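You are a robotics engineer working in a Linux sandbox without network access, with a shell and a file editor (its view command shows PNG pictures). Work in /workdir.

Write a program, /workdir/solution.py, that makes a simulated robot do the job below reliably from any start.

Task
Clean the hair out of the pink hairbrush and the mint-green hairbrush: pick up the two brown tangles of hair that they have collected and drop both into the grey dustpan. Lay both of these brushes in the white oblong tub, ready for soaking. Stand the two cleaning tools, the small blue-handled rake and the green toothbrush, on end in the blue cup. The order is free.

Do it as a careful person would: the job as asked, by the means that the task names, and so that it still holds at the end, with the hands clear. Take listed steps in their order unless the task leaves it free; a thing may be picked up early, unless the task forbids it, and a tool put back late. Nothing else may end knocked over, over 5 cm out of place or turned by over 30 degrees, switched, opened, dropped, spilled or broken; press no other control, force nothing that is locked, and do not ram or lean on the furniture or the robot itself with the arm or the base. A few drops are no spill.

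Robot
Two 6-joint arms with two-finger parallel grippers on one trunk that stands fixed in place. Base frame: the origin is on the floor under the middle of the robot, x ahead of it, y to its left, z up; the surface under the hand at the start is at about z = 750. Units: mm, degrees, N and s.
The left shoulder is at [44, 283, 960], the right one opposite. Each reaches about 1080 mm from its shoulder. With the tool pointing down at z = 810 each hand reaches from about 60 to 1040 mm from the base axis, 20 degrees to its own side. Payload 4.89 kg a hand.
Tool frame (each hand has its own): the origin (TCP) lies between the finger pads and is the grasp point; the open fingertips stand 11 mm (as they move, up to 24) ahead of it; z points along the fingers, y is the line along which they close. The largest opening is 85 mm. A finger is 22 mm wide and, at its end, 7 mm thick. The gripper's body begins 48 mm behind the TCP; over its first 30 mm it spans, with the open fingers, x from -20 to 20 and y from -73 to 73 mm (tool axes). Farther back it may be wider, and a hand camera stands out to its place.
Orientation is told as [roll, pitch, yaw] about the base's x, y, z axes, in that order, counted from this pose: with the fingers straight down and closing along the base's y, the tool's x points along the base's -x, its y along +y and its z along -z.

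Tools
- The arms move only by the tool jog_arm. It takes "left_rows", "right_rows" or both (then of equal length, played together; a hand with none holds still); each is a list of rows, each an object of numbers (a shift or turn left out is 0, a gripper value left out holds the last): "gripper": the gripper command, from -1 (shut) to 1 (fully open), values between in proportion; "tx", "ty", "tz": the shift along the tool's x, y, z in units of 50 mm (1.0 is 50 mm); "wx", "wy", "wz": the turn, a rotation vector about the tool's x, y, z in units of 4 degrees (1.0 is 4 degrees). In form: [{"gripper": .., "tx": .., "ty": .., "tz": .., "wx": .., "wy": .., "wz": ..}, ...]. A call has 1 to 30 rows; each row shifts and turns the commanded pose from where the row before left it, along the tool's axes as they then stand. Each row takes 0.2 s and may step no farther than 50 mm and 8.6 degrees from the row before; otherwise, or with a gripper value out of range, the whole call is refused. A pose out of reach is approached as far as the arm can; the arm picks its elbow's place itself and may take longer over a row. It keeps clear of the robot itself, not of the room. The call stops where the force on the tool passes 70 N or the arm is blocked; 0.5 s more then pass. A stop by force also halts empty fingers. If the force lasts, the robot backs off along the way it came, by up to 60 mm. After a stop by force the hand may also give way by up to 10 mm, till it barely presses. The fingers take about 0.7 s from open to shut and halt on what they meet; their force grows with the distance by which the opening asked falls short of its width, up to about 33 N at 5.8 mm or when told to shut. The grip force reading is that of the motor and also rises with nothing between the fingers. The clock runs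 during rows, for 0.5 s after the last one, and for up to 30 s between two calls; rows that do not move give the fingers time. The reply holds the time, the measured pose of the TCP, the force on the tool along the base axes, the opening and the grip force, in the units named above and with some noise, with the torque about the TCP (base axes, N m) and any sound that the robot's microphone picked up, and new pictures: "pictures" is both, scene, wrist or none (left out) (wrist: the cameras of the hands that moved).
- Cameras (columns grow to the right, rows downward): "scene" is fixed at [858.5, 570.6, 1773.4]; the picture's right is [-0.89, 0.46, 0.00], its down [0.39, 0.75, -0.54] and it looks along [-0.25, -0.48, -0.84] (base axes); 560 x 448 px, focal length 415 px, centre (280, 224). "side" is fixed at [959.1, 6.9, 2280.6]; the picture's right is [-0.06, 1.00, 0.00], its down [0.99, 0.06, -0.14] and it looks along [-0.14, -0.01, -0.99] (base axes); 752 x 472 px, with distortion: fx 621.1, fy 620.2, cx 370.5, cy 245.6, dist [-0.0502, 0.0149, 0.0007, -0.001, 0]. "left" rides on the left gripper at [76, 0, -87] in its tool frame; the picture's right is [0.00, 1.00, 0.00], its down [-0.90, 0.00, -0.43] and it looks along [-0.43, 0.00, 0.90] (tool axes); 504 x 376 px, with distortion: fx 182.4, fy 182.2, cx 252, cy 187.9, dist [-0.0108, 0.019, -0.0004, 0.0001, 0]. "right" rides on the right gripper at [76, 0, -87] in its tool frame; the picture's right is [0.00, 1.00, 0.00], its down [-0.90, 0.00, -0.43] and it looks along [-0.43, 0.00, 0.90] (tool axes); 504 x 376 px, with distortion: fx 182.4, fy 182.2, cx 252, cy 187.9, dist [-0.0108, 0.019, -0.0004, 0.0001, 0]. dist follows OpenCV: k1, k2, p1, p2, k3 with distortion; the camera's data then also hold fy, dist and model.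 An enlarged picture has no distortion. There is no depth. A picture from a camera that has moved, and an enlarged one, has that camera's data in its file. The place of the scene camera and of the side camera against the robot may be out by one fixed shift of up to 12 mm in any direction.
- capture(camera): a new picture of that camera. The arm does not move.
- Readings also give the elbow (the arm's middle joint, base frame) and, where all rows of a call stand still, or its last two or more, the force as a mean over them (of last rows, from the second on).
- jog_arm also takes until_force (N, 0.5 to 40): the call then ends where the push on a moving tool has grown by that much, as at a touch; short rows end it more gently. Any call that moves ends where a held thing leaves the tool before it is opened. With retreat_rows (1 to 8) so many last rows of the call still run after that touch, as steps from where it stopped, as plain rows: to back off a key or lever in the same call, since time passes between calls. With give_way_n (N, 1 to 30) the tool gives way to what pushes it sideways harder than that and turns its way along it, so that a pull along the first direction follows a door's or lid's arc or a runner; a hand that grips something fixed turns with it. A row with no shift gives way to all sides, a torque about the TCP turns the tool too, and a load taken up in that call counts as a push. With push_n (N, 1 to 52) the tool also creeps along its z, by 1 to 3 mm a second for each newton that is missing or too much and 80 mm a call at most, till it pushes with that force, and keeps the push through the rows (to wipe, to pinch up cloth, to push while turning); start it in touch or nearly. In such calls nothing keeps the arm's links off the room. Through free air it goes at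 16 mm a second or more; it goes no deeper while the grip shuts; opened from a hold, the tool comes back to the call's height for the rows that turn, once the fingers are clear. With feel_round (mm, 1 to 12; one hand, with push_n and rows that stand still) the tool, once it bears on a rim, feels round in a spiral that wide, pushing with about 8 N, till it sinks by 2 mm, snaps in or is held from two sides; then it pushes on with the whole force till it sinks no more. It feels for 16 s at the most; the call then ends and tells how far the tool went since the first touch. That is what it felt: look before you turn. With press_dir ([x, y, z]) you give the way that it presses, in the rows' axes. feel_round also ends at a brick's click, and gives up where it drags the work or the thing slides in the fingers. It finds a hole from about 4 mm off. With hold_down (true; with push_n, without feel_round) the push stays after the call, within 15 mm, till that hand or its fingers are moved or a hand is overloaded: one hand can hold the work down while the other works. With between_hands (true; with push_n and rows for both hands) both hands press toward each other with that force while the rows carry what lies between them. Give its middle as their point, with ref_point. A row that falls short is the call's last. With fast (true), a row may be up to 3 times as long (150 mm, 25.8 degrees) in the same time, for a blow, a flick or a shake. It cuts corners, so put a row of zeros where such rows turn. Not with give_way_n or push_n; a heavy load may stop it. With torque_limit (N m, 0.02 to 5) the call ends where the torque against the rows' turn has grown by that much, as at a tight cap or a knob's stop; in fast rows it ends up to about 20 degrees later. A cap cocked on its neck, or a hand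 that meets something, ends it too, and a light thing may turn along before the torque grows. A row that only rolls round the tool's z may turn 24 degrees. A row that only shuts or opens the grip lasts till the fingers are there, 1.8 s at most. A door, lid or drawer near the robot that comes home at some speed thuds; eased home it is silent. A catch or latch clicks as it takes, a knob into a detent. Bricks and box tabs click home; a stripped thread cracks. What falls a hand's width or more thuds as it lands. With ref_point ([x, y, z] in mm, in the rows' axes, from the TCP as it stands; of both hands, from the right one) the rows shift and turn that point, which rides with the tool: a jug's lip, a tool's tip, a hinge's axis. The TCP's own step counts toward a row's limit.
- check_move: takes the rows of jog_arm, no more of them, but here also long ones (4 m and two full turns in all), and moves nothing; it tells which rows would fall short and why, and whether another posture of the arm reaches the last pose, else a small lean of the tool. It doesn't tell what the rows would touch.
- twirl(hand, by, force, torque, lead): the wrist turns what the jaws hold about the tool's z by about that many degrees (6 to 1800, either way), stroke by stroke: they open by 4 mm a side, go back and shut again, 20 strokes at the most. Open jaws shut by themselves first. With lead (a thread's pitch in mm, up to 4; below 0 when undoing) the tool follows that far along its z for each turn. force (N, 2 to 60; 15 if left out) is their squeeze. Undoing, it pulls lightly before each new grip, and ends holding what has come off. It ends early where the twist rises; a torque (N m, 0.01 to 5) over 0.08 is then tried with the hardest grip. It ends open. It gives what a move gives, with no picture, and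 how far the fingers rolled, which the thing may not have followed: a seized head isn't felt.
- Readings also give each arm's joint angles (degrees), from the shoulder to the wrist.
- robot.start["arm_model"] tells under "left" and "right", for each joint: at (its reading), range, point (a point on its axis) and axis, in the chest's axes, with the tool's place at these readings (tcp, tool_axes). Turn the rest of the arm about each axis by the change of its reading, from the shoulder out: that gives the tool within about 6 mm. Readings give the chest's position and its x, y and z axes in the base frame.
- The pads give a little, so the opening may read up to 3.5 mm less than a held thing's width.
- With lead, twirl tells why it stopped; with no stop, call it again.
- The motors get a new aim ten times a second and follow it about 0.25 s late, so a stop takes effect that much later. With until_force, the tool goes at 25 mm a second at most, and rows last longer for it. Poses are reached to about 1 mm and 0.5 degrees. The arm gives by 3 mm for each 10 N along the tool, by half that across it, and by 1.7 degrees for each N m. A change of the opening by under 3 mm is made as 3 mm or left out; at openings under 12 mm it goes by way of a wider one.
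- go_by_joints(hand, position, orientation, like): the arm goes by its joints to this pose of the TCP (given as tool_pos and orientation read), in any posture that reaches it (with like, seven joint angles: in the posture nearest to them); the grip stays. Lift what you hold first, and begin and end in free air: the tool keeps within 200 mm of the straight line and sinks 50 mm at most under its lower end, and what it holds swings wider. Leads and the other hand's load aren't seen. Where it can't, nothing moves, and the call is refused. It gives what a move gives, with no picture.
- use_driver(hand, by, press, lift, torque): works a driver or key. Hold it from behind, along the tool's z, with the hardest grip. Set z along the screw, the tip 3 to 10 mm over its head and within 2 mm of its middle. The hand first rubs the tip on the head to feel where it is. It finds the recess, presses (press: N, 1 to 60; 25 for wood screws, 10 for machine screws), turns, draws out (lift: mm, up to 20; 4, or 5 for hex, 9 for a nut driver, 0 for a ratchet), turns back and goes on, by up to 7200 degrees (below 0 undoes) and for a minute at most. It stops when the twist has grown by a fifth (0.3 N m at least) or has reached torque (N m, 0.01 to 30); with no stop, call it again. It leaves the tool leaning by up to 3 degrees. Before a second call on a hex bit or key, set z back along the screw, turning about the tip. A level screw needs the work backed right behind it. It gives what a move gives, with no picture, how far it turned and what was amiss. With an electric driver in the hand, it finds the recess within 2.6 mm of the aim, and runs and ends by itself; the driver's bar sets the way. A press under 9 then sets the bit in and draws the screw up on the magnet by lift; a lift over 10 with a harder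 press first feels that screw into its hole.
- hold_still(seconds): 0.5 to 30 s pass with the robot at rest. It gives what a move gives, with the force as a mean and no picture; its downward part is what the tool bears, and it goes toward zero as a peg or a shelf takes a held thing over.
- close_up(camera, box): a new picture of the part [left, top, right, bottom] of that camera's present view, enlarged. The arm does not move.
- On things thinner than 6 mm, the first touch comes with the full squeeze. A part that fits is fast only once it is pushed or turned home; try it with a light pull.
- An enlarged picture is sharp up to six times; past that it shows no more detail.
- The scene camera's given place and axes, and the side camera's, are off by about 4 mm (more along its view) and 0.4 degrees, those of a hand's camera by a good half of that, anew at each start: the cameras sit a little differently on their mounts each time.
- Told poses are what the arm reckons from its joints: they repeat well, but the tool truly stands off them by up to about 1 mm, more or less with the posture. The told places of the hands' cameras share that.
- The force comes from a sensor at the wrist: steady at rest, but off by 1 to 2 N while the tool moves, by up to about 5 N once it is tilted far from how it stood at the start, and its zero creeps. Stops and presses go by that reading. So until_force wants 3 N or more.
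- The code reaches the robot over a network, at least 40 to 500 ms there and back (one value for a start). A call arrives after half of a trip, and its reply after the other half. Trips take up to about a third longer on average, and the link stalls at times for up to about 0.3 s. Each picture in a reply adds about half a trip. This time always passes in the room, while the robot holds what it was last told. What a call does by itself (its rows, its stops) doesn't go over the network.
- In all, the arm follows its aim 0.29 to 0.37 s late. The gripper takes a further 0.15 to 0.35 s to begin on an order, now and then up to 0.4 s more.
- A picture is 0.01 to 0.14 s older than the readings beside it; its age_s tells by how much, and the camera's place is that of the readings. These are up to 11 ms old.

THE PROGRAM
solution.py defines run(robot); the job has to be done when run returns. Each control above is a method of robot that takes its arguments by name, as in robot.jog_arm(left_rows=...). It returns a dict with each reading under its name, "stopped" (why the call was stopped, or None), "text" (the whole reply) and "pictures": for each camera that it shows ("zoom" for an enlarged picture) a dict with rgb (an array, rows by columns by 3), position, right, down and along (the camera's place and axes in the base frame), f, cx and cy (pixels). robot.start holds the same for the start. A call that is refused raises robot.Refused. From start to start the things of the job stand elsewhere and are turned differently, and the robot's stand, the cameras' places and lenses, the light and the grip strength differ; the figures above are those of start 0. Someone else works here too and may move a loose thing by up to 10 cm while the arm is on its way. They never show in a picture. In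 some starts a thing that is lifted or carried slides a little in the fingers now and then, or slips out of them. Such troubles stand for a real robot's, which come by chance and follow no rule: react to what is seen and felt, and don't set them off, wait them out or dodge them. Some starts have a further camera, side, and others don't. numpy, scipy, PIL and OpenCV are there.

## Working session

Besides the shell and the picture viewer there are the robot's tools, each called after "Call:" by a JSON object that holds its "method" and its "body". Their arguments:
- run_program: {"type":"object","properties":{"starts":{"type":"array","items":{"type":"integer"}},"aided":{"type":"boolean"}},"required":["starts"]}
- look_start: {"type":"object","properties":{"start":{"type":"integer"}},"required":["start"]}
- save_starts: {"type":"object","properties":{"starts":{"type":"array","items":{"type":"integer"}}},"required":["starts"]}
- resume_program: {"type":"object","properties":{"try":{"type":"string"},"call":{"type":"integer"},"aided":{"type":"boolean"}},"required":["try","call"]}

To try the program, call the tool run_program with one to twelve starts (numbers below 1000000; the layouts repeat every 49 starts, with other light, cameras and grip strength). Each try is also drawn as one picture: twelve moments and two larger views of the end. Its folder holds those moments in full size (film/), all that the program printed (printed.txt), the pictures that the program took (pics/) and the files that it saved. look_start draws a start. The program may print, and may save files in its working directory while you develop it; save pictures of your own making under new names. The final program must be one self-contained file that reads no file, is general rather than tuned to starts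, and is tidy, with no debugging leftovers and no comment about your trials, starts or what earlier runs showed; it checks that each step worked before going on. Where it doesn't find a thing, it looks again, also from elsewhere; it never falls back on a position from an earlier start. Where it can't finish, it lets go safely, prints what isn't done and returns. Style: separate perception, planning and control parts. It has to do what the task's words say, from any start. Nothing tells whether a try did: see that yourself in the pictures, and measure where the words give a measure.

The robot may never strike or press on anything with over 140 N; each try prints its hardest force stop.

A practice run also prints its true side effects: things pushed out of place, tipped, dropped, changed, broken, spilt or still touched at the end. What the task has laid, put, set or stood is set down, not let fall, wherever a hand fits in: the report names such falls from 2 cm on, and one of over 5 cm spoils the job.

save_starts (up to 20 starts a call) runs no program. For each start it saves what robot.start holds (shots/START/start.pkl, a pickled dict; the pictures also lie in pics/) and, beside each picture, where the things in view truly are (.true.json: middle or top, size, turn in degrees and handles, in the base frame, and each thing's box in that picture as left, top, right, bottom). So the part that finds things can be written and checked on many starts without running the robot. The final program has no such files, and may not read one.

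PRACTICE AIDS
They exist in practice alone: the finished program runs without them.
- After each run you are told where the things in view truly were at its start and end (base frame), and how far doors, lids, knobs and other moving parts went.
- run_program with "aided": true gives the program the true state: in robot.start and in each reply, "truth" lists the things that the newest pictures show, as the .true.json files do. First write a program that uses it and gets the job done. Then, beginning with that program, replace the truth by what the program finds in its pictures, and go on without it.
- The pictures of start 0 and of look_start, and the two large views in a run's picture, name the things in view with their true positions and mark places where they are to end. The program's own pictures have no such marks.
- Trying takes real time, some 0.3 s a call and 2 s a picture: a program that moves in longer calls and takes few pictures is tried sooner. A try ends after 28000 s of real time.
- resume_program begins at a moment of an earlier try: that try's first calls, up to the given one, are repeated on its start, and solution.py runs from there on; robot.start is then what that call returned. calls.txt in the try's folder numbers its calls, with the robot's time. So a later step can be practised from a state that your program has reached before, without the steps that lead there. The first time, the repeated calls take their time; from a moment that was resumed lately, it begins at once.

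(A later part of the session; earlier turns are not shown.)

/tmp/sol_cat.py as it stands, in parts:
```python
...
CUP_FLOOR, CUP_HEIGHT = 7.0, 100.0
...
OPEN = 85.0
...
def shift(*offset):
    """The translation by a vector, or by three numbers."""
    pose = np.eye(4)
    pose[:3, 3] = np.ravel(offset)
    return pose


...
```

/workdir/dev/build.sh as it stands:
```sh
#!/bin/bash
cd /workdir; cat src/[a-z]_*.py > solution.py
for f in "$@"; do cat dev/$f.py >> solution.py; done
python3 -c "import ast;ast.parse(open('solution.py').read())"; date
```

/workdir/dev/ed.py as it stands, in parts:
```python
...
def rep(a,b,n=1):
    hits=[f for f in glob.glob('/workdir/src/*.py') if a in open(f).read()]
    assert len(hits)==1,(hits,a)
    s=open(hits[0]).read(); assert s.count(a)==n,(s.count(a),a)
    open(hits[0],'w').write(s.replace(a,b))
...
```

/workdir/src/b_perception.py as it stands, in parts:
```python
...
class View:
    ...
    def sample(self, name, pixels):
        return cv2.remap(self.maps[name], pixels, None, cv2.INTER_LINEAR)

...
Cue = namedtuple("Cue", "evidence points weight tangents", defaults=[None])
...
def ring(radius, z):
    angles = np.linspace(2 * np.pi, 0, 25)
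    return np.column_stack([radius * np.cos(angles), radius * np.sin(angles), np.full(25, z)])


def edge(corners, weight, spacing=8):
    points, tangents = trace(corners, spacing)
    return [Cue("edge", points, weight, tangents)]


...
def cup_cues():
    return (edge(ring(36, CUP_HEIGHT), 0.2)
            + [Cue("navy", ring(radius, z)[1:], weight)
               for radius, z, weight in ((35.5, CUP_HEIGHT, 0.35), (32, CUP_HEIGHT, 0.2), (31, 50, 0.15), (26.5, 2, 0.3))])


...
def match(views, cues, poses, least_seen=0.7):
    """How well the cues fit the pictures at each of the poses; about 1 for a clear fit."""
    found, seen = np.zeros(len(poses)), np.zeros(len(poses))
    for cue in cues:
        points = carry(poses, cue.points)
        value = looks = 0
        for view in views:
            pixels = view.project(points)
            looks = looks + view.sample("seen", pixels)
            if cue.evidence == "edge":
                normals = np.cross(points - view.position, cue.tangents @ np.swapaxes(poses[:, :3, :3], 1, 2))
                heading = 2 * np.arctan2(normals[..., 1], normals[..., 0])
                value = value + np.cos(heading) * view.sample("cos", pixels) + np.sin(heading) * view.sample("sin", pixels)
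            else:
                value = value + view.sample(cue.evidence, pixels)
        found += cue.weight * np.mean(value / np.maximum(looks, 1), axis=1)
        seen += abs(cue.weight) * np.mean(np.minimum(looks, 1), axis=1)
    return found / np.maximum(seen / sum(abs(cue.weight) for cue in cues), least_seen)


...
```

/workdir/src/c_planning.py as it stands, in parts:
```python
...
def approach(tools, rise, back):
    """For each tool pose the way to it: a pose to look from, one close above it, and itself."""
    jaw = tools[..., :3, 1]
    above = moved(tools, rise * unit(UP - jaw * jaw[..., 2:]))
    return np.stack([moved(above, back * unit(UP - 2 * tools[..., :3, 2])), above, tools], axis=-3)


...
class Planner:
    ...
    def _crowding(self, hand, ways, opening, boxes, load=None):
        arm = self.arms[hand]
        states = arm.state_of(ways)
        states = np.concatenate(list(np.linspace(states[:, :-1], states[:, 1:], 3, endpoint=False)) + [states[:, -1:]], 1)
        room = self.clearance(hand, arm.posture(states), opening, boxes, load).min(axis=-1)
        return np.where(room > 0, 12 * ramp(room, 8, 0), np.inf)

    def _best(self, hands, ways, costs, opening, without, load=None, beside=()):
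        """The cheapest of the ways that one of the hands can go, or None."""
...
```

```bash
cd /workdir && sed -n 258,295p src/c_planning.py; dev/build.sh tail; cd dev; python3 lint.py; timeout 400 python3 t_plan.py hr 3 7
```

```text
    @staticmethod
    def _detour(shoulder, ends, lift, swerve):
        """States between two ends: raised, and drawn in where they are far out, else bowed out round the shoulder."""
        is_far = np.linalg.norm(ends[:, :3] - shoulder, axis=1, keepdims=True) > 650
        first, last = vias = ends.copy()
        vias[:, :2] += swerve * is_far * unit(shoulder[:2] - ends[:, :2])
        vias[:, 2] = np.maximum(vias[:, 2], ends[:, 2].min() + lift)
        middle = vias.mean(axis=0)
        middle[:2] += swerve * ~is_far.any() * unit(middle[:2] - shoulder[:2])
        legs = []
        for a, b in itertools.pairwise([ends[0], first, middle, last, ends[1]]):
            count = int(np.ceil(max(np.linalg.norm(b[:3] - a[:3]) / 15, np.linalg.norm(b[3:] - a[3:]) / 4)))
            legs.append(np.linspace(a, b, count, endpoint=False))
        return np.vstack(legs + [ends[1:]])

    def viewpoints(self, point, distance):
        """Ways of one hand, each a single pose, from which its camera sees a point from above and from two sides."""
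        options = []
        for hand in HANDS:
            tilt, extra = lattice(range(0, 51, 10), (0, 70, 140)).T
            tools = turn("z", self.arms[hand].bearing(point)) @ turn("y", -tilt) @ DOWN
            tools = moved(tools, point - (distance + extra)[:, None] * tools[:, :3, 2])
            options.append([self._best([hand], approach(tools @ shift(*offset, 0), 0, 0), 0.5 * tilt + 0.1 * extra, OPEN, ())
                            for offset in ((-70, 0), (-20, 80), (-20, -80))])
        ways = min(options, key=lambda option: sum(way.cost if way else 100 for way in option))
        return [way for way in ways if way]

    # ---- tangles

    def pinch(self, tangle, retry=0, hands=HANDS, last=None, beside=()):
        """The way to pinch a tangle right above what it rests on; each retry aims a little differently."""
        if tangle.support in BRUSHES:
            tools, costs = self._pinches_on_brush(tangle, retry)
            without = (TANGLE, tangle.support)
        else:
            tools, costs = self._pinches_on_level(tangle, retry)
            without = (TANGLE,)
        hands = [hand for hand in hands if self.drop(hand)]
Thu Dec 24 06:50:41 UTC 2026
unused []
unknown set()
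unused in update {'goal'}
long [356, 382, 939, 1005] lines 1806
3 pink 1070 -189 None DRAG r t35 c119 | mint 1054  152 None DRAG l t25 c64 | mint l t20 c74>t28 c22 | pink DRAG r t35 c99  | rake relay l t0 c3 l t28 c29>t48 c10 y140 z823 | toot l t28 c20>t48 c5 y140 z860 2s
7 pink  850 -355 r t0 c3 hold l t30 c22 | mint  929   15 r t20 c29 hold l t40 c56 | mint l t10 c23>t22 c16 | pink relay r t0 c4 l t10 c27>t22 c17 | rake r t28 c32>t48 c10 y180 z823 | toot r t28 c26>t48 c5 y180 z860 3s
```

```bash
cd /workdir/dev && cat ed.py && python3 - <<'E'
from ed import *
rep('''    return (edge(ring(36, CUP_HEIGHT), 0.2)
            + [Cue("navy", ring(radius, z)[1:], weight)
               for radius, z, weight in ((35.5, CUP_HEIGHT, 0.35), (32, CUP_HEIGHT, 0.2), (31, 50, 0.15), (26.5, 2, 0.3))])
''','''    bands = ((35.5, CUP_HEIGHT, 0.35), (32, CUP_HEIGHT, 0.2), (31, 50, 0.15), (26.5, 2, 0.3))
    return edge(ring(36, CUP_HEIGHT), 0.2) + [Cue("navy", ring(radius, z)[1:], weight) for radius, z, weight in bands]
''')
rep('''                value = value + np.cos(heading) * view.sample("cos", pixels) + np.sin(heading) * view.sample("sin", pixels)
''','''                value = value + np.cos(heading) * view.sample("cos", pixels)
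                value = value + np.sin(heading) * view.sample("sin", pixels)
''')
rep('''        states = np.concatenate(list(np.linspace(states[:, :-1], states[:, 1:], 3, endpoint=False)) + [states[:, -1:]], 1)
''','''        between = np.linspace(states[:, :-1], states[:, 1:], 3, endpoint=False)
        states = np.concatenate([*between, states[:, -1:]], axis=1)
''')
rep('''            options.append([self._best([hand], approach(tools @ shift(*offset, 0), 0, 0), 0.5 * tilt + 0.1 * extra, OPEN, ())
''','''            costs = 0.5 * tilt + 0.1 * extra
            options.append([self._best([hand], approach(tools @ shift(*offset, 0), 0, 0), costs, OPEN, ())
''')
E
python3 lint.py; cd ..; dev/build.sh tail; cd dev; timeout 400 python3 t_plan.py hr 3 7
```

```text
import glob
def rep(a,b,n=1):
    hits=[f for f in glob.glob('/workdir/src/*.py') if a in open(f).read()]
    assert len(hits)==1,(hits,a)
    s=open(hits[0]).read(); assert s.count(a)==n,(s.count(a),a)
    open(hits[0],'w').write(s.replace(a,b))
def between(a,z,b):
    hits=[f for f in glob.glob('/workdir/src/*.py') if a in open(f).read()]
    assert len(hits)==1,(hits,a)
    s=open(hits[0]).read(); assert s.count(a)==1,a
    i=s.index(a); j=s.index(z,i+len(a)) if z else len(s)
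    open(hits[0],'w').write(s[:i]+b+s[j:])
unused []
unknown set()
unused in update {'goal'}
long [] lines 1808
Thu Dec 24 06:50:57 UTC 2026
3 pink 1070 -189 None DRAG r t35 c119 | mint 1054  152 None DRAG l t25 c64 | mint l t20 c74>t28 c22 | pink DRAG r t35 c99  | rake relay l t0 c3 l t28 c29>t48 c10 y140 z823 | toot l t28 c20>t48 c5 y140 z860 3s
7 pink  850 -355 r t0 c3 hold l t30 c22 | mint  929   15 r t20 c29 hold l t40 c56 | mint l t10 c23>t22 c16 | pink relay r t0 c4 l t10 c27>t22 c17 | rake r t28 c32>t48 c10 y180 z823 | toot r t28 c26>t48 c5 y180 z860 3s
```

Call:
{"method": "run_program", "body": {"starts": [69,77,82,76,98,99,101,103,106,108,111,113], "aided": true}}

```text
start 69: the program ran to its end; ended at 356 s after 168 calls; force stops 0; side effects: none; picture: runs/022_start69/film.png
truly, at the start (base frame, mm): round hair tangle middle [828.0, -121.0, 781.0]; dustpan middle [413.0, -176.0, 782.0], turned -92.0 degrees; long hair tangle middle [589.0, -115.0, 794.0]; pink hairbrush middle [839.0, -213.0, 764.0], turned 96.0 degrees; soaking tub top [639.0, 321.0, 753.0], turned 105.0 degrees; mint hairbrush middle [586.0, -146.0, 764.0], turned 94.0 degrees; brush-cleaning rake middle [430.0, 279.0, 757.0], turned 176.0 degrees; plastic cup middle [707.0, -398.0, 800.0], turned 140.0 degrees; old toothbrush middle [308.0, 313.0, 758.0], turned 75.0 degrees; soaking tub middle [639.0, 321.0, 787.0], turned 105.0 degrees; lilac hairbrush middle [606.0, 560.0, 764.0], turned 3.0 degrees
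truly, at the end (base frame, mm): round hair tangle middle [372.0, -219.0, 759.0]; dustpan middle [413.0, -176.0, 782.0], turned -92.0 degrees; long hair tangle middle [456.0, -201.0, 759.0]; pink hairbrush middle [606.0, 311.0, 768.0], turned -74.0 degrees; soaking tub top [639.0, 321.0, 753.0], turned 105.0 degrees; mint hairbrush middle [674.0, 330.0, 768.0], turned -75.0 degrees; brush-cleaning rake middle [716.0, -406.0, 812.0], turned 139.0 degrees; plastic cup middle [707.0, -398.0, 800.0], turned 140.0 degrees; old toothbrush middle [714.0, -403.0, 845.0], turned -42.0 degrees; sponge middle [550.0, 650.0, 766.0]
truly, parts that move: top right table drawer slides from 0 (shut) to 344 (open) mm: 0 at the start, 0 to 0 on the way, 0 at the end; spray bottle trigger turns from 0 (shut) to 20 (open) degrees: -0 at the start, -0 to -0 on the way, -0 at the end; middle right table drawer slides from 0 (shut) to 344 (open) mm: 0 at the start, 0 to 0 on the way, 0 at the end; centre table drawer slides from 0 (shut) to 344 (open) mm: 0 at the start, 0 to 0 on the way, 0 at the end
The job is done.

start 77: the program ran to its end; ended at 357 s after 171 calls; force stops 0; side effects: none; picture: runs/022_start77/film.png
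truly, at the start (base frame, mm): round hair tangle middle [829.0, -234.0, 781.0]; dustpan middle [430.0, -62.0, 782.0], turned -90.0 degrees; long hair tangle middle [887.0, 20.0, 794.0]; pink hairbrush middle [888.0, -305.0, 764.0], turned 129.0 degrees; soaking tub top [579.0, 349.0, 753.0], turned 16.0 degrees; mint hairbrush middle [899.0, -10.0, 764.0], turned 123.0 degrees; brush-cleaning rake middle [333.0, 287.0, 757.0], turned -52.0 degrees; plastic cup middle [571.0, -331.0, 800.0], turned -98.0 degrees; old toothbrush middle [330.0, 145.0, 758.0], turned 0.0 degrees; soaking tub middle [579.0, 349.0, 787.0], turned 16.0 degrees
truly, at the end (base frame, mm): round hair tangle middle [478.0, -112.0, 759.0]; dustpan middle [430.0, -62.0, 782.0], turned -90.0 degrees; long hair tangle middle [397.0, -105.0, 759.0]; pink hairbrush middle [566.0, 388.0, 768.0], turned 18.0 degrees; soaking tub top [579.0, 349.0, 753.0], turned 16.0 degrees; mint hairbrush middle [587.0, 315.0, 768.0], turned 17.0 degrees; brush-cleaning rake middle [579.0, -339.0, 812.0], turned 134.0 degrees; plastic cup middle [571.0, -331.0, 800.0], turned -98.0 degrees; old toothbrush middle [565.0, -352.0, 841.0], turned -73.0 degrees
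truly, parts that move: top right table drawer slides from 0 (shut) to 344 (open) mm: 0 at the start, 0 to 0 on the way, 0 at the end; middle right table drawer slides from 0 (shut) to 344 (open) mm: 0 at the start, 0 to 0 on the way, 0 at the end; centre table drawer slides from 0 (shut) to 344 (open) mm: 0 at the start, 0 to 0 on the way, 0 at the end
The job is done.

start 82: the program ran to its end; ended at 498 s after 250 calls; force stops 0; side effects: none; picture: runs/022_start82/film.png
truly, at the start (base frame, mm): round hair tangle middle [1039.0, 81.0, 781.0]; dustpan middle [530.0, -12.0, 782.0], turned -90.0 degrees; long hair tangle middle [830.0, -3.0, 794.0]; pink hairbrush middle [1007.0, -6.0, 764.0], turned 69.0 degrees; soaking tub top [851.0, 380.0, 753.0], turned -34.0 degrees; mint hairbrush middle [801.0, 7.0, 764.0], turned -8.0 degrees; brush-cleaning rake middle [558.0, 411.0, 757.0], turned 132.0 degrees; plastic cup middle [742.0, -267.0, 800.0], turned -76.0 degrees; old toothbrush middle [419.0, 398.0, 758.0], turned 27.0 degrees
truly, at the end (base frame, mm): round hair tangle middle [578.0, -54.0, 759.0]; dustpan middle [530.0, -12.0, 782.0], turned -90.0 degrees; long hair tangle middle [492.0, -68.0, 760.0]; pink hairbrush middle [871.0, 409.0, 768.0], turned -35.0 degrees; soaking tub top [851.0, 380.0, 753.0], turned -35.0 degrees; mint hairbrush middle [830.0, 353.0, 768.0], turned -33.0 degrees; brush-cleaning rake middle [753.0, -276.0, 813.0], turned 141.0 degrees; plastic cup middle [742.0, -267.0, 800.0], turned -76.0 degrees; old toothbrush middle [748.0, -275.0, 846.0], turned -36.0 degrees
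truly, parts that move: top right table drawer slides from 0 (shut) to 344 (open) mm: 0 at the start, 0 to 0 on the way, 0 at the end; centre table drawer slides from 0 (shut) to 344 (open) mm: 0 at the start, 0 to 0 on the way, 0 at the end
hair tangle: it is no longer where it was
The job is done.

start 76: the program ran to its end; ended at 492 s after 229 calls; force stops 0; side effects: none; picture: runs/022_start76/film.png
truly, at the start (base frame, mm): round hair tangle middle [950.0, -90.0, 781.0]; dustpan middle [476.0, -39.0, 782.0], turned 88.0 degrees; long hair tangle middle [911.0, 128.0, 794.0]; pink hairbrush middle [930.0, -180.0, 764.0], turned 76.0 degrees; soaking tub top [907.0, 388.0, 753.0], turned 70.0 degrees; mint hairbrush middle [885.0, 111.0, 764.0], turned 44.0 degrees; brush-cleaning rake middle [509.0, 201.0, 757.0], turned -30.0 degrees; plastic cup middle [763.0, -118.0, 800.0], turned -61.0 degrees; old toothbrush middle [595.0, 327.0, 758.0], turned -176.0 degrees; soaking tub middle [907.0, 388.0, 787.0], turned 70.0 degrees
truly, at the end (base frame, mm): round hair tangle middle [411.0, -3.0, 759.0]; dustpan middle [476.0, -39.0, 782.0], turned 88.0 degrees; long hair tangle middle [536.0, -1.0, 759.0]; pink hairbrush middle [884.0, 397.0, 768.0], turned 70.0 degrees; soaking tub top [907.0, 388.0, 753.0], turned 70.0 degrees; mint hairbrush middle [941.0, 376.0, 768.0], turned 71.0 degrees; brush-cleaning rake middle [773.0, -125.0, 812.0], turned 146.0 degrees; plastic cup middle [763.0, -118.0, 800.0], turned -61.0 degrees; old toothbrush middle [782.0, -108.0, 841.0], turned -1.0 degrees
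truly, parts that move: top right table drawer slides from 0 (shut) to 344 (open) mm: 0 at the start, 0 to 0 on the way, 0 at the end; centre table drawer slides from 0 (shut) to 344 (open) mm: 0 at the start, 0 to 0 on the way, 0 at the end
hair tangle: it is no longer where it was
The job is done.

start 98: the program ran to its end; ended at 367 s after 186 calls; force stops 0; side effects: none; picture: runs/022_start98/film.png
truly, at the start (base frame, mm): round hair tangle middle [908.0, -377.0, 781.0]; dustpan middle [547.0, -15.0, 782.0], turned -3.0 degrees; long hair tangle middle [875.0, -38.0, 794.0]; pink hairbrush middle [820.0, -348.0, 764.0], turned -19.0 degrees; soaking tub top [832.0, 279.0, 753.0], turned -45.0 degrees; mint hairbrush middle [852.0, -16.0, 764.0], turned -33.0 degrees; brush-cleaning rake middle [485.0, 385.0, 757.0], turned 32.0 degrees; plastic cup middle [1047.0, -305.0, 800.0], turned 63.0 degrees; old toothbrush middle [516.0, 304.0, 758.0], turned -171.0 degrees
truly, at the end (base frame, mm): round hair tangle middle [596.0, -56.0, 762.0]; dustpan middle [547.0, -15.0, 782.0], turned -3.0 degrees; long hair tangle middle [585.0, 16.0, 759.0]; pink hairbrush middle [806.0, 250.0, 768.0], turned -44.0 degrees; soaking tub top [832.0, 279.0, 753.0], turned -45.0 degrees; mint hairbrush middle [859.0, 308.0, 768.0], turned -43.0 degrees; brush-cleaning rake middle [1059.0, -305.0, 812.0], turned 178.0 degrees; plastic cup middle [1047.0, -305.0, 800.0], turned 63.0 degrees; old toothbrush middle [1056.0, -305.0, 845.0], turned 6.0 degrees
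truly, parts that move: centre table drawer slides from 0 (shut) to 344 (open) mm: 0 at the start, 0 to 0 on the way, 0 at the end; top right table drawer slides from 0 (shut) to 344 (open) mm: 0 at the start, 0 to 0 on the way, 0 at the end
The job is done.

start 99: the program ran to its end; ended at 447 s after 180 calls; force stops 0; side effects: none; picture: runs/022_start99/film.png
truly, at the start (base frame, mm): round hair tangle middle [1080.0, -340.0, 781.0]; dustpan middle [580.0, -62.0, 782.0], turned -90.0 degrees; long hair tangle middle [894.0, 7.0, 794.0]; pink hairbrush middle [1037.0, -258.0, 764.0], turned -63.0 degrees; soaking tub top [840.0, 380.0, 753.0], turned 54.0 degrees; mint hairbrush middle [864.0, -3.0, 764.0], turned 30.0 degrees; brush-cleaning rake middle [533.0, 399.0, 757.0], turned -149.0 degrees; plastic cup middle [885.0, -268.0, 800.0], turned 180.0 degrees; old toothbrush middle [476.0, 181.0, 758.0], turned -2.0 degrees
truly, at the end (base frame, mm): round hair tangle middle [540.0, -95.0, 763.0]; dustpan middle [580.0, -62.0, 782.0], turned -90.0 degrees; long hair tangle middle [640.0, -108.0, 759.0]; pink hairbrush middle [812.0, 400.0, 768.0], turned 54.0 degrees; soaking tub top [840.0, 380.0, 753.0], turned 54.0 degrees; mint hairbrush middle [876.0, 356.0, 768.0], turned 53.0 degrees; brush-cleaning rake middle [893.0, -276.0, 812.0], turned 134.0 degrees; plastic cup middle [885.0, -268.0, 800.0], turned -180.0 degrees; old toothbrush middle [905.0, -262.0, 841.0], turned -16.0 degrees
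truly, parts that move: top right table drawer slides from 0 (shut) to 344 (open) mm: 0 at the start, 0 to 0 on the way, 0 at the end; centre table drawer slides from 0 (shut) to 344 (open) mm: 0 at the start, 0 to 0 on the way, 0 at the end
The job is done.

start 101: the program ran to its end; ended at 442 s after 229 calls; force stops 0; side effects: none; picture: runs/022_start101/film.png
truly, at the start (base frame, mm): round hair tangle middle [1070.0, -189.0, 781.0]; dustpan middle [580.0, -62.0, 782.0], turned -90.0 degrees; long hair tangle middle [1054.0, 152.0, 794.0]; pink hairbrush middle [1077.0, -97.0, 764.0], turned -96.0 degrees; soaking tub top [725.0, 326.0, 753.0], turned 177.0 degrees; mint hairbrush middle [1025.0, 139.0, 764.0], turned 35.0 degrees; brush-cleaning rake middle [489.0, 354.0, 757.0], turned -161.0 degrees; plastic cup middle [742.0, -324.0, 800.0], turned 175.0 degrees; old toothbrush middle [475.0, 135.0, 758.0], turned 1.0 degrees; soaking tub middle [725.0, 326.0, 787.0], turned 177.0 degrees
truly, at the end (base frame, mm): round hair tangle middle [512.0, -114.0, 759.0]; dustpan middle [580.0, -62.0, 782.0], turned -90.0 degrees; long hair tangle middle [633.0, -94.0, 759.0]; pink hairbrush middle [723.0, 292.0, 768.0], turned -5.0 degrees; soaking tub top [725.0, 326.0, 753.0], turned 177.0 degrees; mint hairbrush middle [729.0, 361.0, 768.0], turned -2.0 degrees; brush-cleaning rake middle [751.0, -334.0, 812.0], turned 130.0 degrees; plastic cup middle [742.0, -324.0, 800.0], turned 175.0 degrees; old toothbrush middle [748.0, -331.0, 846.0], turned -45.0 degrees
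truly, parts that move: centre table drawer slides from 0 (shut) to 344 (open) mm: 0 at the start, 0 to 0 on the way, 0 at the end; top right table drawer slides from 0 (shut) to 344 (open) mm: 0 at the start, 0 to 0 on the way, 0 at the end; top left table drawer slides from 0 (shut) to 344 (open) mm: 0 at the start, 0 to 0 on the way, 0 at the end
hair tangle: it is no longer where it was
The job is done.

start 103: the program ran to its end; ended at 334 s after 168 calls; force stops 0; side effects: none; picture: runs/022_start103/film.png
truly, at the start (base frame, mm): round hair tangle middle [851.0, -209.0, 781.0]; dustpan middle [370.0, -288.0, 782.0], turned -62.0 degrees; long hair tangle middle [788.0, 3.0, 794.0]; pink hairbrush middle [848.0, -301.0, 764.0], turned 87.0 degrees; soaking tub top [540.0, 295.0, 753.0], turned -95.0 degrees; mint hairbrush middle [784.0, 35.0, 764.0], turned -73.0 degrees; brush-cleaning rake middle [319.0, -14.0, 757.0], turned -16.0 degrees; plastic cup middle [649.0, -323.0, 800.0], turned -9.0 degrees; old toothbrush middle [276.0, 212.0, 758.0], turned 8.0 degrees; soaking tub middle [540.0, 295.0, 787.0], turned -95.0 degrees
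truly, at the end (base frame, mm): round hair tangle middle [361.0, -347.0, 759.0]; dustpan middle [370.0, -288.0, 782.0], turned -62.0 degrees; long hair tangle middle [432.0, -308.0, 759.0]; pink hairbrush middle [513.0, 296.0, 768.0], turned 86.0 degrees; soaking tub top [540.0, 295.0, 753.0], turned -95.0 degrees; mint hairbrush middle [577.0, 293.0, 768.0], turned 86.0 degrees; brush-cleaning rake middle [659.0, -322.0, 811.0], turned 179.0 degrees; plastic cup middle [649.0, -323.0, 800.0], turned -9.0 degrees; old toothbrush middle [657.0, -324.0, 844.0], turned -3.0 degrees; sponge middle [550.0, 650.0, 766.0]; spray bottle trigger middle [703.0, 895.0, 975.0], turned to -0.0 degrees (shut 0.0, open 20.0)
truly, parts that move: spray bottle trigger turns from 0 (shut) to 20 (open) degrees: -0 at the start, -0 to -0 on the way, -0 at the end
The job is done.

start 106: the program ran to its end; ended at 351 s after 174 calls; force stops 0; side effects: none; picture: runs/022_start106/film.png
truly, at the start (base frame, mm): round hair tangle middle [1106.0, -97.0, 781.0]; dustpan middle [603.0, -127.0, 782.0], turned -120.0 degrees; long hair tangle middle [1063.0, 119.0, 794.0]; pink hairbrush middle [1016.0, -118.0, 764.0], turned 12.0 degrees; soaking tub top [781.0, 282.0, 753.0], turned 82.0 degrees; mint hairbrush middle [1060.0, 89.0, 764.0], turned 96.0 degrees; brush-cleaning rake middle [572.0, 171.0, 757.0], turned 147.0 degrees; plastic cup middle [975.0, -314.0, 800.0], turned -174.0 degrees; old toothbrush middle [543.0, 300.0, 758.0], turned -37.0 degrees; soaking tub middle [781.0, 282.0, 787.0], turned 82.0 degrees
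truly, at the end (base frame, mm): round hair tangle middle [540.0, -145.0, 762.0]; dustpan middle [603.0, -127.0, 782.0], turned -120.0 degrees; long hair tangle middle [614.0, -183.0, 758.0]; pink hairbrush middle [744.0, 288.0, 768.0], turned -96.0 degrees; soaking tub top [781.0, 282.0, 753.0], turned 82.0 degrees; mint hairbrush middle [818.0, 277.0, 768.0], turned 84.0 degrees; brush-cleaning rake middle [985.0, -315.0, 811.0], turned 179.0 degrees; plastic cup middle [975.0, -314.0, 800.0], turned -174.0 degrees; old toothbrush middle [983.0, -318.0, 844.0], turned -5.0 degrees
truly, parts that move: top right table drawer slides from 0 (shut) to 344 (open) mm: 0 at the start, 0 to 0 on the way, 0 at the end; middle right table drawer slides from 0 (shut) to 344 (open) mm: 0 at the start, 0 to 0 on the way, 0 at the end; centre table drawer slides from 0 (shut) to 344 (open) mm: 0 at the start, 0 to 0 on the way, 0 at the end
The job is done.

start 108: the program ran to its end; ended at 560 s after 247 calls; force stops 0; side effects: none; picture: runs/022_start108/film.png
truly, at the start (base frame, mm): round hair tangle middle [694.0, -296.0, 781.0]; dustpan middle [450.0, -90.0, 782.0], turned -173.0 degrees; long hair tangle middle [984.0, -161.0, 794.0]; pink hairbrush middle [602.0, -306.0, 764.0], turned 5.0 degrees; soaking tub top [681.0, 232.0, 753.0], turned -112.0 degrees; mint hairbrush middle [985.0, -129.0, 764.0], turned -82.0 degrees; brush-cleaning rake middle [410.0, 348.0, 757.0], turned -180.0 degrees; plastic cup middle [811.0, -352.0, 800.0], turned 164.0 degrees; old toothbrush middle [412.0, 204.0, 758.0], turned 128.0 degrees; soaking tub middle [681.0, 232.0, 787.0], turned -112.0 degrees
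truly, at the end (base frame, mm): round hair tangle middle [416.0, -138.0, 762.0]; dustpan middle [450.0, -90.0, 782.0], turned -173.0 degrees; long hair tangle middle [405.0, -55.0, 759.0]; pink hairbrush middle [649.0, 244.0, 768.0], turned 68.0 degrees; soaking tub top [681.0, 232.0, 753.0], turned -112.0 degrees; mint hairbrush middle [719.0, 219.0, 768.0], turned 67.0 degrees; brush-cleaning rake middle [819.0, -358.0, 812.0], turned 141.0 degrees; plastic cup middle [811.0, -352.0, 800.0], turned 164.0 degrees; old toothbrush middle [817.0, -357.0, 844.0], turned -42.0 degrees
truly, parts that move: centre table drawer slides from 0 (shut) to 344 (open) mm: 0 at the start, 0 to 0 on the way, 0 at the end; top left table drawer slides from 0 (shut) to 344 (open) mm: 0 at the start, 0 to 0 on the way, 0 at the end
mint hairbrush: it is not in the fingers
rake: no way to put it down
The job is done.

start 111: the program ran to its end; ended at 495 s after 235 calls; force stops 0; side effects: none; picture: runs/022_start111/film.png
truly, at the start (base frame, mm): round hair tangle middle [794.0, -132.0, 781.0]; dustpan middle [575.0, -130.0, 782.0], turned -75.0 degrees; long hair tangle middle [966.0, 21.0, 794.0]; pink hairbrush middle [886.0, -138.0, 764.0], turned 175.0 degrees; soaking tub top [927.0, 347.0, 753.0], turned 65.0 degrees; mint hairbrush middle [998.0, 24.0, 764.0], turned -166.0 degrees; brush-cleaning rake middle [509.0, 291.0, 757.0], turned 134.0 degrees; plastic cup middle [946.0, -240.0, 800.0], turned 177.0 degrees; old toothbrush middle [667.0, 165.0, 758.0], turned 22.0 degrees
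truly, at the end (base frame, mm): round hair tangle middle [547.0, -187.0, 759.0]; dustpan middle [575.0, -130.0, 782.0], turned -75.0 degrees; long hair tangle middle [631.0, -156.0, 759.0]; pink hairbrush middle [902.0, 358.0, 768.0], turned -115.0 degrees; soaking tub top [927.0, 347.0, 753.0], turned 65.0 degrees; mint hairbrush middle [962.0, 333.0, 768.0], turned -116.0 degrees; brush-cleaning rake middle [958.0, -241.0, 812.0], turned 177.0 degrees; plastic cup middle [946.0, -240.0, 800.0], turned 177.0 degrees; old toothbrush middle [954.0, -237.0, 845.0], turned -4.0 degrees
truly, parts that move: top right table drawer slides from 0 (shut) to 344 (open) mm: 0 at the start, 0 to 0 on the way, 0 at the end; centre table drawer slides from 0 (shut) to 344 (open) mm: 0 at the start, 0 to 0 on the way, 0 at the end; middle right table drawer slides from 0 (shut) to 344 (open) mm: 0 at the start, 0 to 0 on the way, 0 at the end
toothbrush: no way to put it down
toothbrush: it is not in the fingers
The job is done.

start 113: the program ran to its end; ended at 429 s after 199 calls; force stops 0; side effects: none; picture: runs/022_start113/film.png
truly, at the start (base frame, mm): round hair tangle middle [865.0, -175.0, 781.0]; dustpan middle [626.0, -112.0, 782.0], turned 84.0 degrees; long hair tangle middle [990.0, 63.0, 794.0]; pink hairbrush middle [957.0, -168.0, 764.0], turned -177.0 degrees; soaking tub top [787.0, 444.0, 753.0], turned -15.0 degrees; mint hairbrush middle [966.0, 42.0, 764.0], turned 53.0 degrees; brush-cleaning rake middle [505.0, 371.0, 757.0], turned 82.0 degrees; plastic cup middle [1066.0, -308.0, 800.0], turned 37.0 degrees; old toothbrush middle [685.0, 216.0, 758.0], turned 90.0 degrees
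truly, at the end (base frame, mm): round hair tangle middle [592.0, -56.0, 760.0]; dustpan middle [626.0, -112.0, 782.0], turned 84.0 degrees; long hair tangle middle [690.0, -74.0, 759.0]; pink hairbrush middle [800.0, 482.0, 768.0], turned 165.0 degrees; soaking tub top [787.0, 444.0, 753.0], turned -15.0 degrees; mint hairbrush middle [783.0, 416.0, 768.0], turned 166.0 degrees; brush-cleaning rake middle [1079.0, -309.0, 812.0], turned -179.0 degrees; plastic cup middle [1066.0, -308.0, 800.0], turned 37.0 degrees; old toothbrush middle [1073.0, -308.0, 844.0], turned 5.0 degrees
truly, parts that move: top right table drawer slides from 0 (shut) to 344 (open) mm: 0 at the start, 0 to 0 on the way, 0 at the end; middle right table drawer slides from 0 (shut) to 344 (open) mm: 0 at the start, 0 to 0 on the way, 0 at the end; centre table drawer slides from 0 (shut) to 344 (open) mm: 0 at the start, 0 to 0 on the way, 0 at the end; hair dryer switch slides from 0 (shut) to 24 (open) mm: -0 at the start, -0 to -0 on the way, -0 at the end
The job is done.
```

```bash
cd /workdir; mkdir -p bak/v022; cp src/* bak/v022/; for s in 82 76 101 108 111; do echo "== $s"; grep -n -E "PRINT|SLID|MOVED|tangles" runs/022_start$s/log.txt | cut -c1-220; done; cat dev/lg.sh
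```

```text
== 82
17:   9.8   48       tangles [([827, -6, 794], 'mint hairbrush'), ([1037, 81, 780], 'pink hairbrush')] true [[1039, 81, 781], [830, -3, 794]]
49:  74.6  212       tangles [([493, -68, 760], 'dustpan')] true [[1039, 81, 781], [492, -68, 760]]
118: 162.5  385 PRINT hair tangle: it is no longer where it was
135: 179.0  426       tangles [([491, -67, 760], 'dustpan')] true [[872, -153, 755], [492, -68, 760]]
152: 207.2  494 #103 jog l 5 survey/search_tangles [531.4, -110.3, 950.2] [0, 0, -48] w 85.1 F [-0.1, 0.4, 0.1] 
153: 218.1  496 #104 capture left survey/search_tangles shot 38
154: 218.1  497 #105 close_up left survey/search_tangles shot 39
155: 218.1  499 #106 jog l 3 survey/search_tangles [558.6, -18.4, 949.7] [0, 0, -48] w 85.1 F [0.1, 0.5, 0.0] 
156: 220.1  500 #107 capture left survey/search_tangles shot 40
157: 220.1  501 #108 close_up left survey/search_tangles shot 41
158: 220.1  504 #109 jog l 4 survey/search_tangles [438.4, -125.3, 949.7] [0, 0, -48] w 85.1 F [0.2, 0.5, 0.0] 
159: 222.3  505 #110 capture left survey/search_tangles shot 42
160: 222.3  506 #111 close_up left survey/search_tangles shot 43
161: 222.3  507       tangles [([493, -69, 760], 'dustpan')] true [[872, -153, 755], [492, -68, 760]]
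162: 222.3  511 #112 jog l 10 survey/search_tangles [850.3, -0.1, 961.3] [0, -20, -28] w 85.1 F [-0.6, 0.3, 0.4] 
163: 225.9  512 #113 capture left survey/search_tangles shot 44
164: 225.9  513 #114 close_up left survey/search_tangles shot 45
165: 225.9  516 #115 jog l 2 survey/search_tangles [874.9, 78.0, 951.4] [0, -10, -28] w 85.1 F [-0.6, 0.0, 0.3] 
166: 227.8  517 #116 capture left survey/search_tangles shot 46
167: 227.8  518 #117 close_up left survey/search_tangles shot 47
168: 227.8  521 #118 jog l 4 survey/search_tangles [801.4, -63.7, 948.4] [0, -10, -28] w 85.1 F [-0.1, 0.8, 0.1] 
169: 230.1  522 #119 capture left survey/search_tangles shot 48
170: 230.1  523 #120 close_up left survey/search_tangles shot 49
171: 230.1  524       tangles [([874, -154, 756], None)] true [[872, -153, 755], [492, -68, 760]]
194: 265.4  633       tangles [([576, -54, 760], 'dustpan')] true [[578, -54, 759], [492, -68, 760]]
347: 479.4  982       tangles [([492, -67, 760], 'dustpan'), ([576, -54, 760], 'dustpan')] true [[578, -54, 759], [492, -68, 760]]
350: 497.6  998 PRINT The job is done.
== 76
17:   9.7   47       tangles [([909, 129, 794], 'mint hairbrush'), ([945, -96, 780], 'pink hairbrush')] true [[950, -90, 781], [911, 128, 794]]
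42:  62.3  135 PRINT hair tangle: it is no longer where it was
59:  79.2  185       tangles [([908, -11, 756], None), ([909, 130, 794], 'mint hairbrush')] true [[909, -9, 755], [911, 128, 794]]
60:  79.2  203 #37 jog r 11 survey/search_tangles/park [399.6, -640.1, 1170.4] [0, 0, 0] w 85.2 F [-0.9, 0.3, 0.1] 
61:  95.5  209 #38 jog l 13 survey/search_tangles [905.2, 131.8, 961.8] [0, -20, -19] w 85.2 F [-1.8, -0.9, 0.4] 
62:  99.9  210 #39 capture left survey/search_tangles shot 14
63:  99.9  212 #40 close_up left survey/search_tangles shot 15
64:  99.9  215 #41 jog l 2 survey/search_tangles [920.0, 209.1, 949.9] [0, -10, -19] w 85.2 F [-0.9, -0.4, 0.3] 
65: 103.1  216 #42 capture left survey/search_tangles shot 16
66: 103.1  218 #43 close_up left survey/search_tangles shot 17
67: 103.1  221 #44 jog l 4 survey/search_tangles [869.9, 58.2, 950.7] [0, -10, -19] w 85.2 F [-0.8, -0.5, 0.0] 
68: 105.8  222 #45 capture left survey/search_tangles shot 18
69: 105.8  224 #46 close_up left survey/search_tangles shot 19
70: 105.8  224       tangles [([909, 127, 794], 'mint hairbrush'), ([912, -10, 756], None)] true [[909, -9, 755], [911, 128, 794]]
71: 105.8  230 #47 jog l 17 survey/search_tangles/park [397.8, 639.2, 1167.3] [0, 0, 0] w 85.2 F [0.0, 0.1, -0.2] 
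72: 111.3  238 #48 jog r 19 survey/search_tangles [905.3, -12.3, 964.3] [0, -20, 26] w 85.2 F [0.0, 0.0, 0.0] 
73: 116.2  240 #49 capture right survey/search_tangles shot 20
74: 116.2  241 #50 close_up right survey/search_tangles shot 21
75: 116.2  244 #51 jog r 3 survey/search_tangles [829.7, 39.7, 944.7] [0, -20, 26] w 85.2 F [-0.5, -0.3, 0.0] 
76: 118.7  245 #52 capture right survey/search_tangles shot 22
77: 118.7  247 #53 close_up right survey/search_tangles shot 23
78: 118.7  249 #54 jog r 4 survey/search_tangles [898.1, -105.4, 944.9] [0, -20, 26] w 85.2 F [-0.4, 0.7, -0.6] 
79: 121.3  251 #55 capture right survey/search_tangles shot 24
80: 121.3  253 #56 close_up right survey/search_tangles shot 25
81: 121.3  253       tangles [([910, -11, 756], None), ([911, 125, 794], 'mint hairbrush')] true [[909, -9, 755], [911, 128, 794]]
112: 172.1  418       tangles [([536, -2, 760], 'dustpan')] true [[909, -9, 755], [536, -1, 759]]
135: 211.0  542       tangles [([412, -4, 760], 'dustpan')] true [[411, -3, 759], [536, -1, 759]]
196: 316.1  722       SLID pink hairbrush [-1.7 -0.1  0. ] pitch -0.3 tilt true 15 fit 15
315: 475.7  985       tangles [([410, -4, 760], 'dustpan'), ([532, -2, 760], 'dustpan')] true [[411, -3, 759], [536, -1, 759]]
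318: 492.2 1000 PRINT The job is done.
== 101
17:   8.2   45       tangles [([1066, -188, 780], 'pink hairbrush'), ([1049, 153, 794], 'mint hairbrush')] true [[1070, -189, 781], [1054, 152, 794]]
64:  93.8  257       tangles [([634, -95, 760], 'dustpan')] true [[1070, -189, 781], [633, -94, 759]]
90: 139.1  346 PRINT hair tangle: it is no longer where it was
107: 153.7  384       tangles [([632, -94, 760], 'dustpan'), ([1066, -220, 756], None)] true [[1069, -223, 755], [633, -94, 759]]
108: 153.7  402 #74 jog l 7 survey/search_tangles/park [400.3, 640.8, 1169.4] [0, 0, 0] w 85.1 F [-0.9, -0.4, 0.1] 
109: 166.6  408 #75 jog r 14 survey/search_tangles [1025.8, -229.9, 957.1] [0, -30, 11] w 85.1 F [0.0, -0.4, 1.5] 
110: 170.1  408 #76 capture right survey/search_tangles shot 25
111: 170.1  409 #77 close_up right survey/search_tangles shot 26
112: 170.1  412 #78 jog r 3 survey/search_tangles [970.4, -157.7, 932.3] [0, -30, 11] w 84.8 F [-0.1, -0.9, 0.5] 
113: 171.7  413 #79 capture right survey/search_tangles shot 27
114: 171.7  414 #80 close_up right survey/search_tangles shot 28
115: 171.7  417 #81 jog r 4 survey/search_tangles [1001.5, -314.1, 933.1] [0, -30, 11] w 84.8 F [1.5, -1.3, -0.3] 
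116: 173.7  418 #82 capture right survey/search_tangles shot 29
117: 173.7  419 #83 close_up right survey/search_tangles shot 30
118: 173.7  419       tangles [([1068, -222, 756], None)] true [[1069, -223, 755], [633, -94, 759]]
140: 198.0  521       tangles [([513, -113, 760], 'dustpan')] true [[512, -114, 759], [633, -94, 759]]
316: 426.2  906       tangles [([632, -94, 760], 'dustpan'), ([512, -112, 760], 'dustpan')] true [[512, -114, 759], [633, -94, 759]]
319: 442.3  920 PRINT The job is done.
== 108
17:   9.5   48       tangles [([695, -292, 780], 'pink hairbrush'), ([982, -158, 794], 'mint hairbrush')] true [[694, -296, 781], [984, -161, 794]]
49:  77.7  209       tangles [([404, -53, 760], 'dustpan')] true [[694, -296, 781], [405, -55, 759]]
81: 132.5  372       tangles [([417, -137, 760], 'dustpan')] true [[416, -138, 762], [405, -55, 759]]
102: 185.0  443 PRINT mint hairbrush: it is not in the fingers
120: 200.6  477       tangles [([419, -135, 760], 'dustpan'), ([406, -51, 760], 'dustpan')] true [[416, -138, 762], [405, -55, 759]]
157: 270.5  589       SLID mint hairbrush [ 2.9 -0.1  0.2] pitch -1.0 tilt true 23 fit 20
205: 350.5  717       SLID rake [-1.7  0.8 -7.3] pitch 9.6 tilt true 77 fit 78
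207: 350.5  717 PRINT rake: no way to put it down
229: 376.4  766       tangles [([420, -135, 760], 'dustpan'), ([406, -50, 760], 'dustpan')] true [[416, -138, 762], [405, -55, 759]]
255: 422.9  837       SLID rake [-1.2  0.9 -3.1] pitch 4.0 tilt true 73 fit 72
348: 544.0 1023       tangles [([419, -136, 760], 'dustpan'), ([406, -50, 760], 'dustpan')] true [[416, -138, 762], [405, -55, 759]]
351: 559.5 1036 PRINT The job is done.
== 111
17:   9.9   44       tangles [([797, -132, 780], 'pink hairbrush'), ([966, 22, 794], 'mint hairbrush')] true [[794, -132, 781], [966, 21, 794]]
63: 100.5  277       tangles [([633, -156, 760], 'dustpan')] true [[794, -132, 781], [631, -156, 759]]
94: 152.0  456       tangles [([548, -188, 760], 'dustpan')] true [[547, -187, 759], [631, -156, 759]]
187: 287.3  675 PRINT toothbrush: no way to put it down
209: 311.3  725       tangles [([633, -153, 760], 'dustpan'), ([546, -185, 760], 'dustpan')] true [[547, -187, 759], [631, -156, 759]]
230: 358.2  803 PRINT toothbrush: it is not in the fingers
247: 371.0  833       tangles [([634, -153, 760], 'dustpan'), ([547, -185, 760], 'dustpan')] true [[547, -187, 759], [631, -156, 759]]
329: 478.0 1009       tangles [([634, -154, 760], 'dustpan'), ([548, -186, 760], 'dustpan')] true [[547, -187, 759], [631, -156, 759]]
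332: 494.8 1025 PRINT The job is done.
#!/bin/bash
# usage: lg.sh run from to
awk -v a=$2 -v b=$3 '$1>=a && $1<=b' /workdir/runs/$1/log.txt | grep -v " survey \|/park\|survey/" | sed -E 's/^ *([0-9.]+) +[0-9]+ +/\1 /; s/hairbrush//; s/the commanded pose is now the measured one//; s/ jog / /; s/, / /g; s/\/home_in//' | cut -c1-${4:-190}
```

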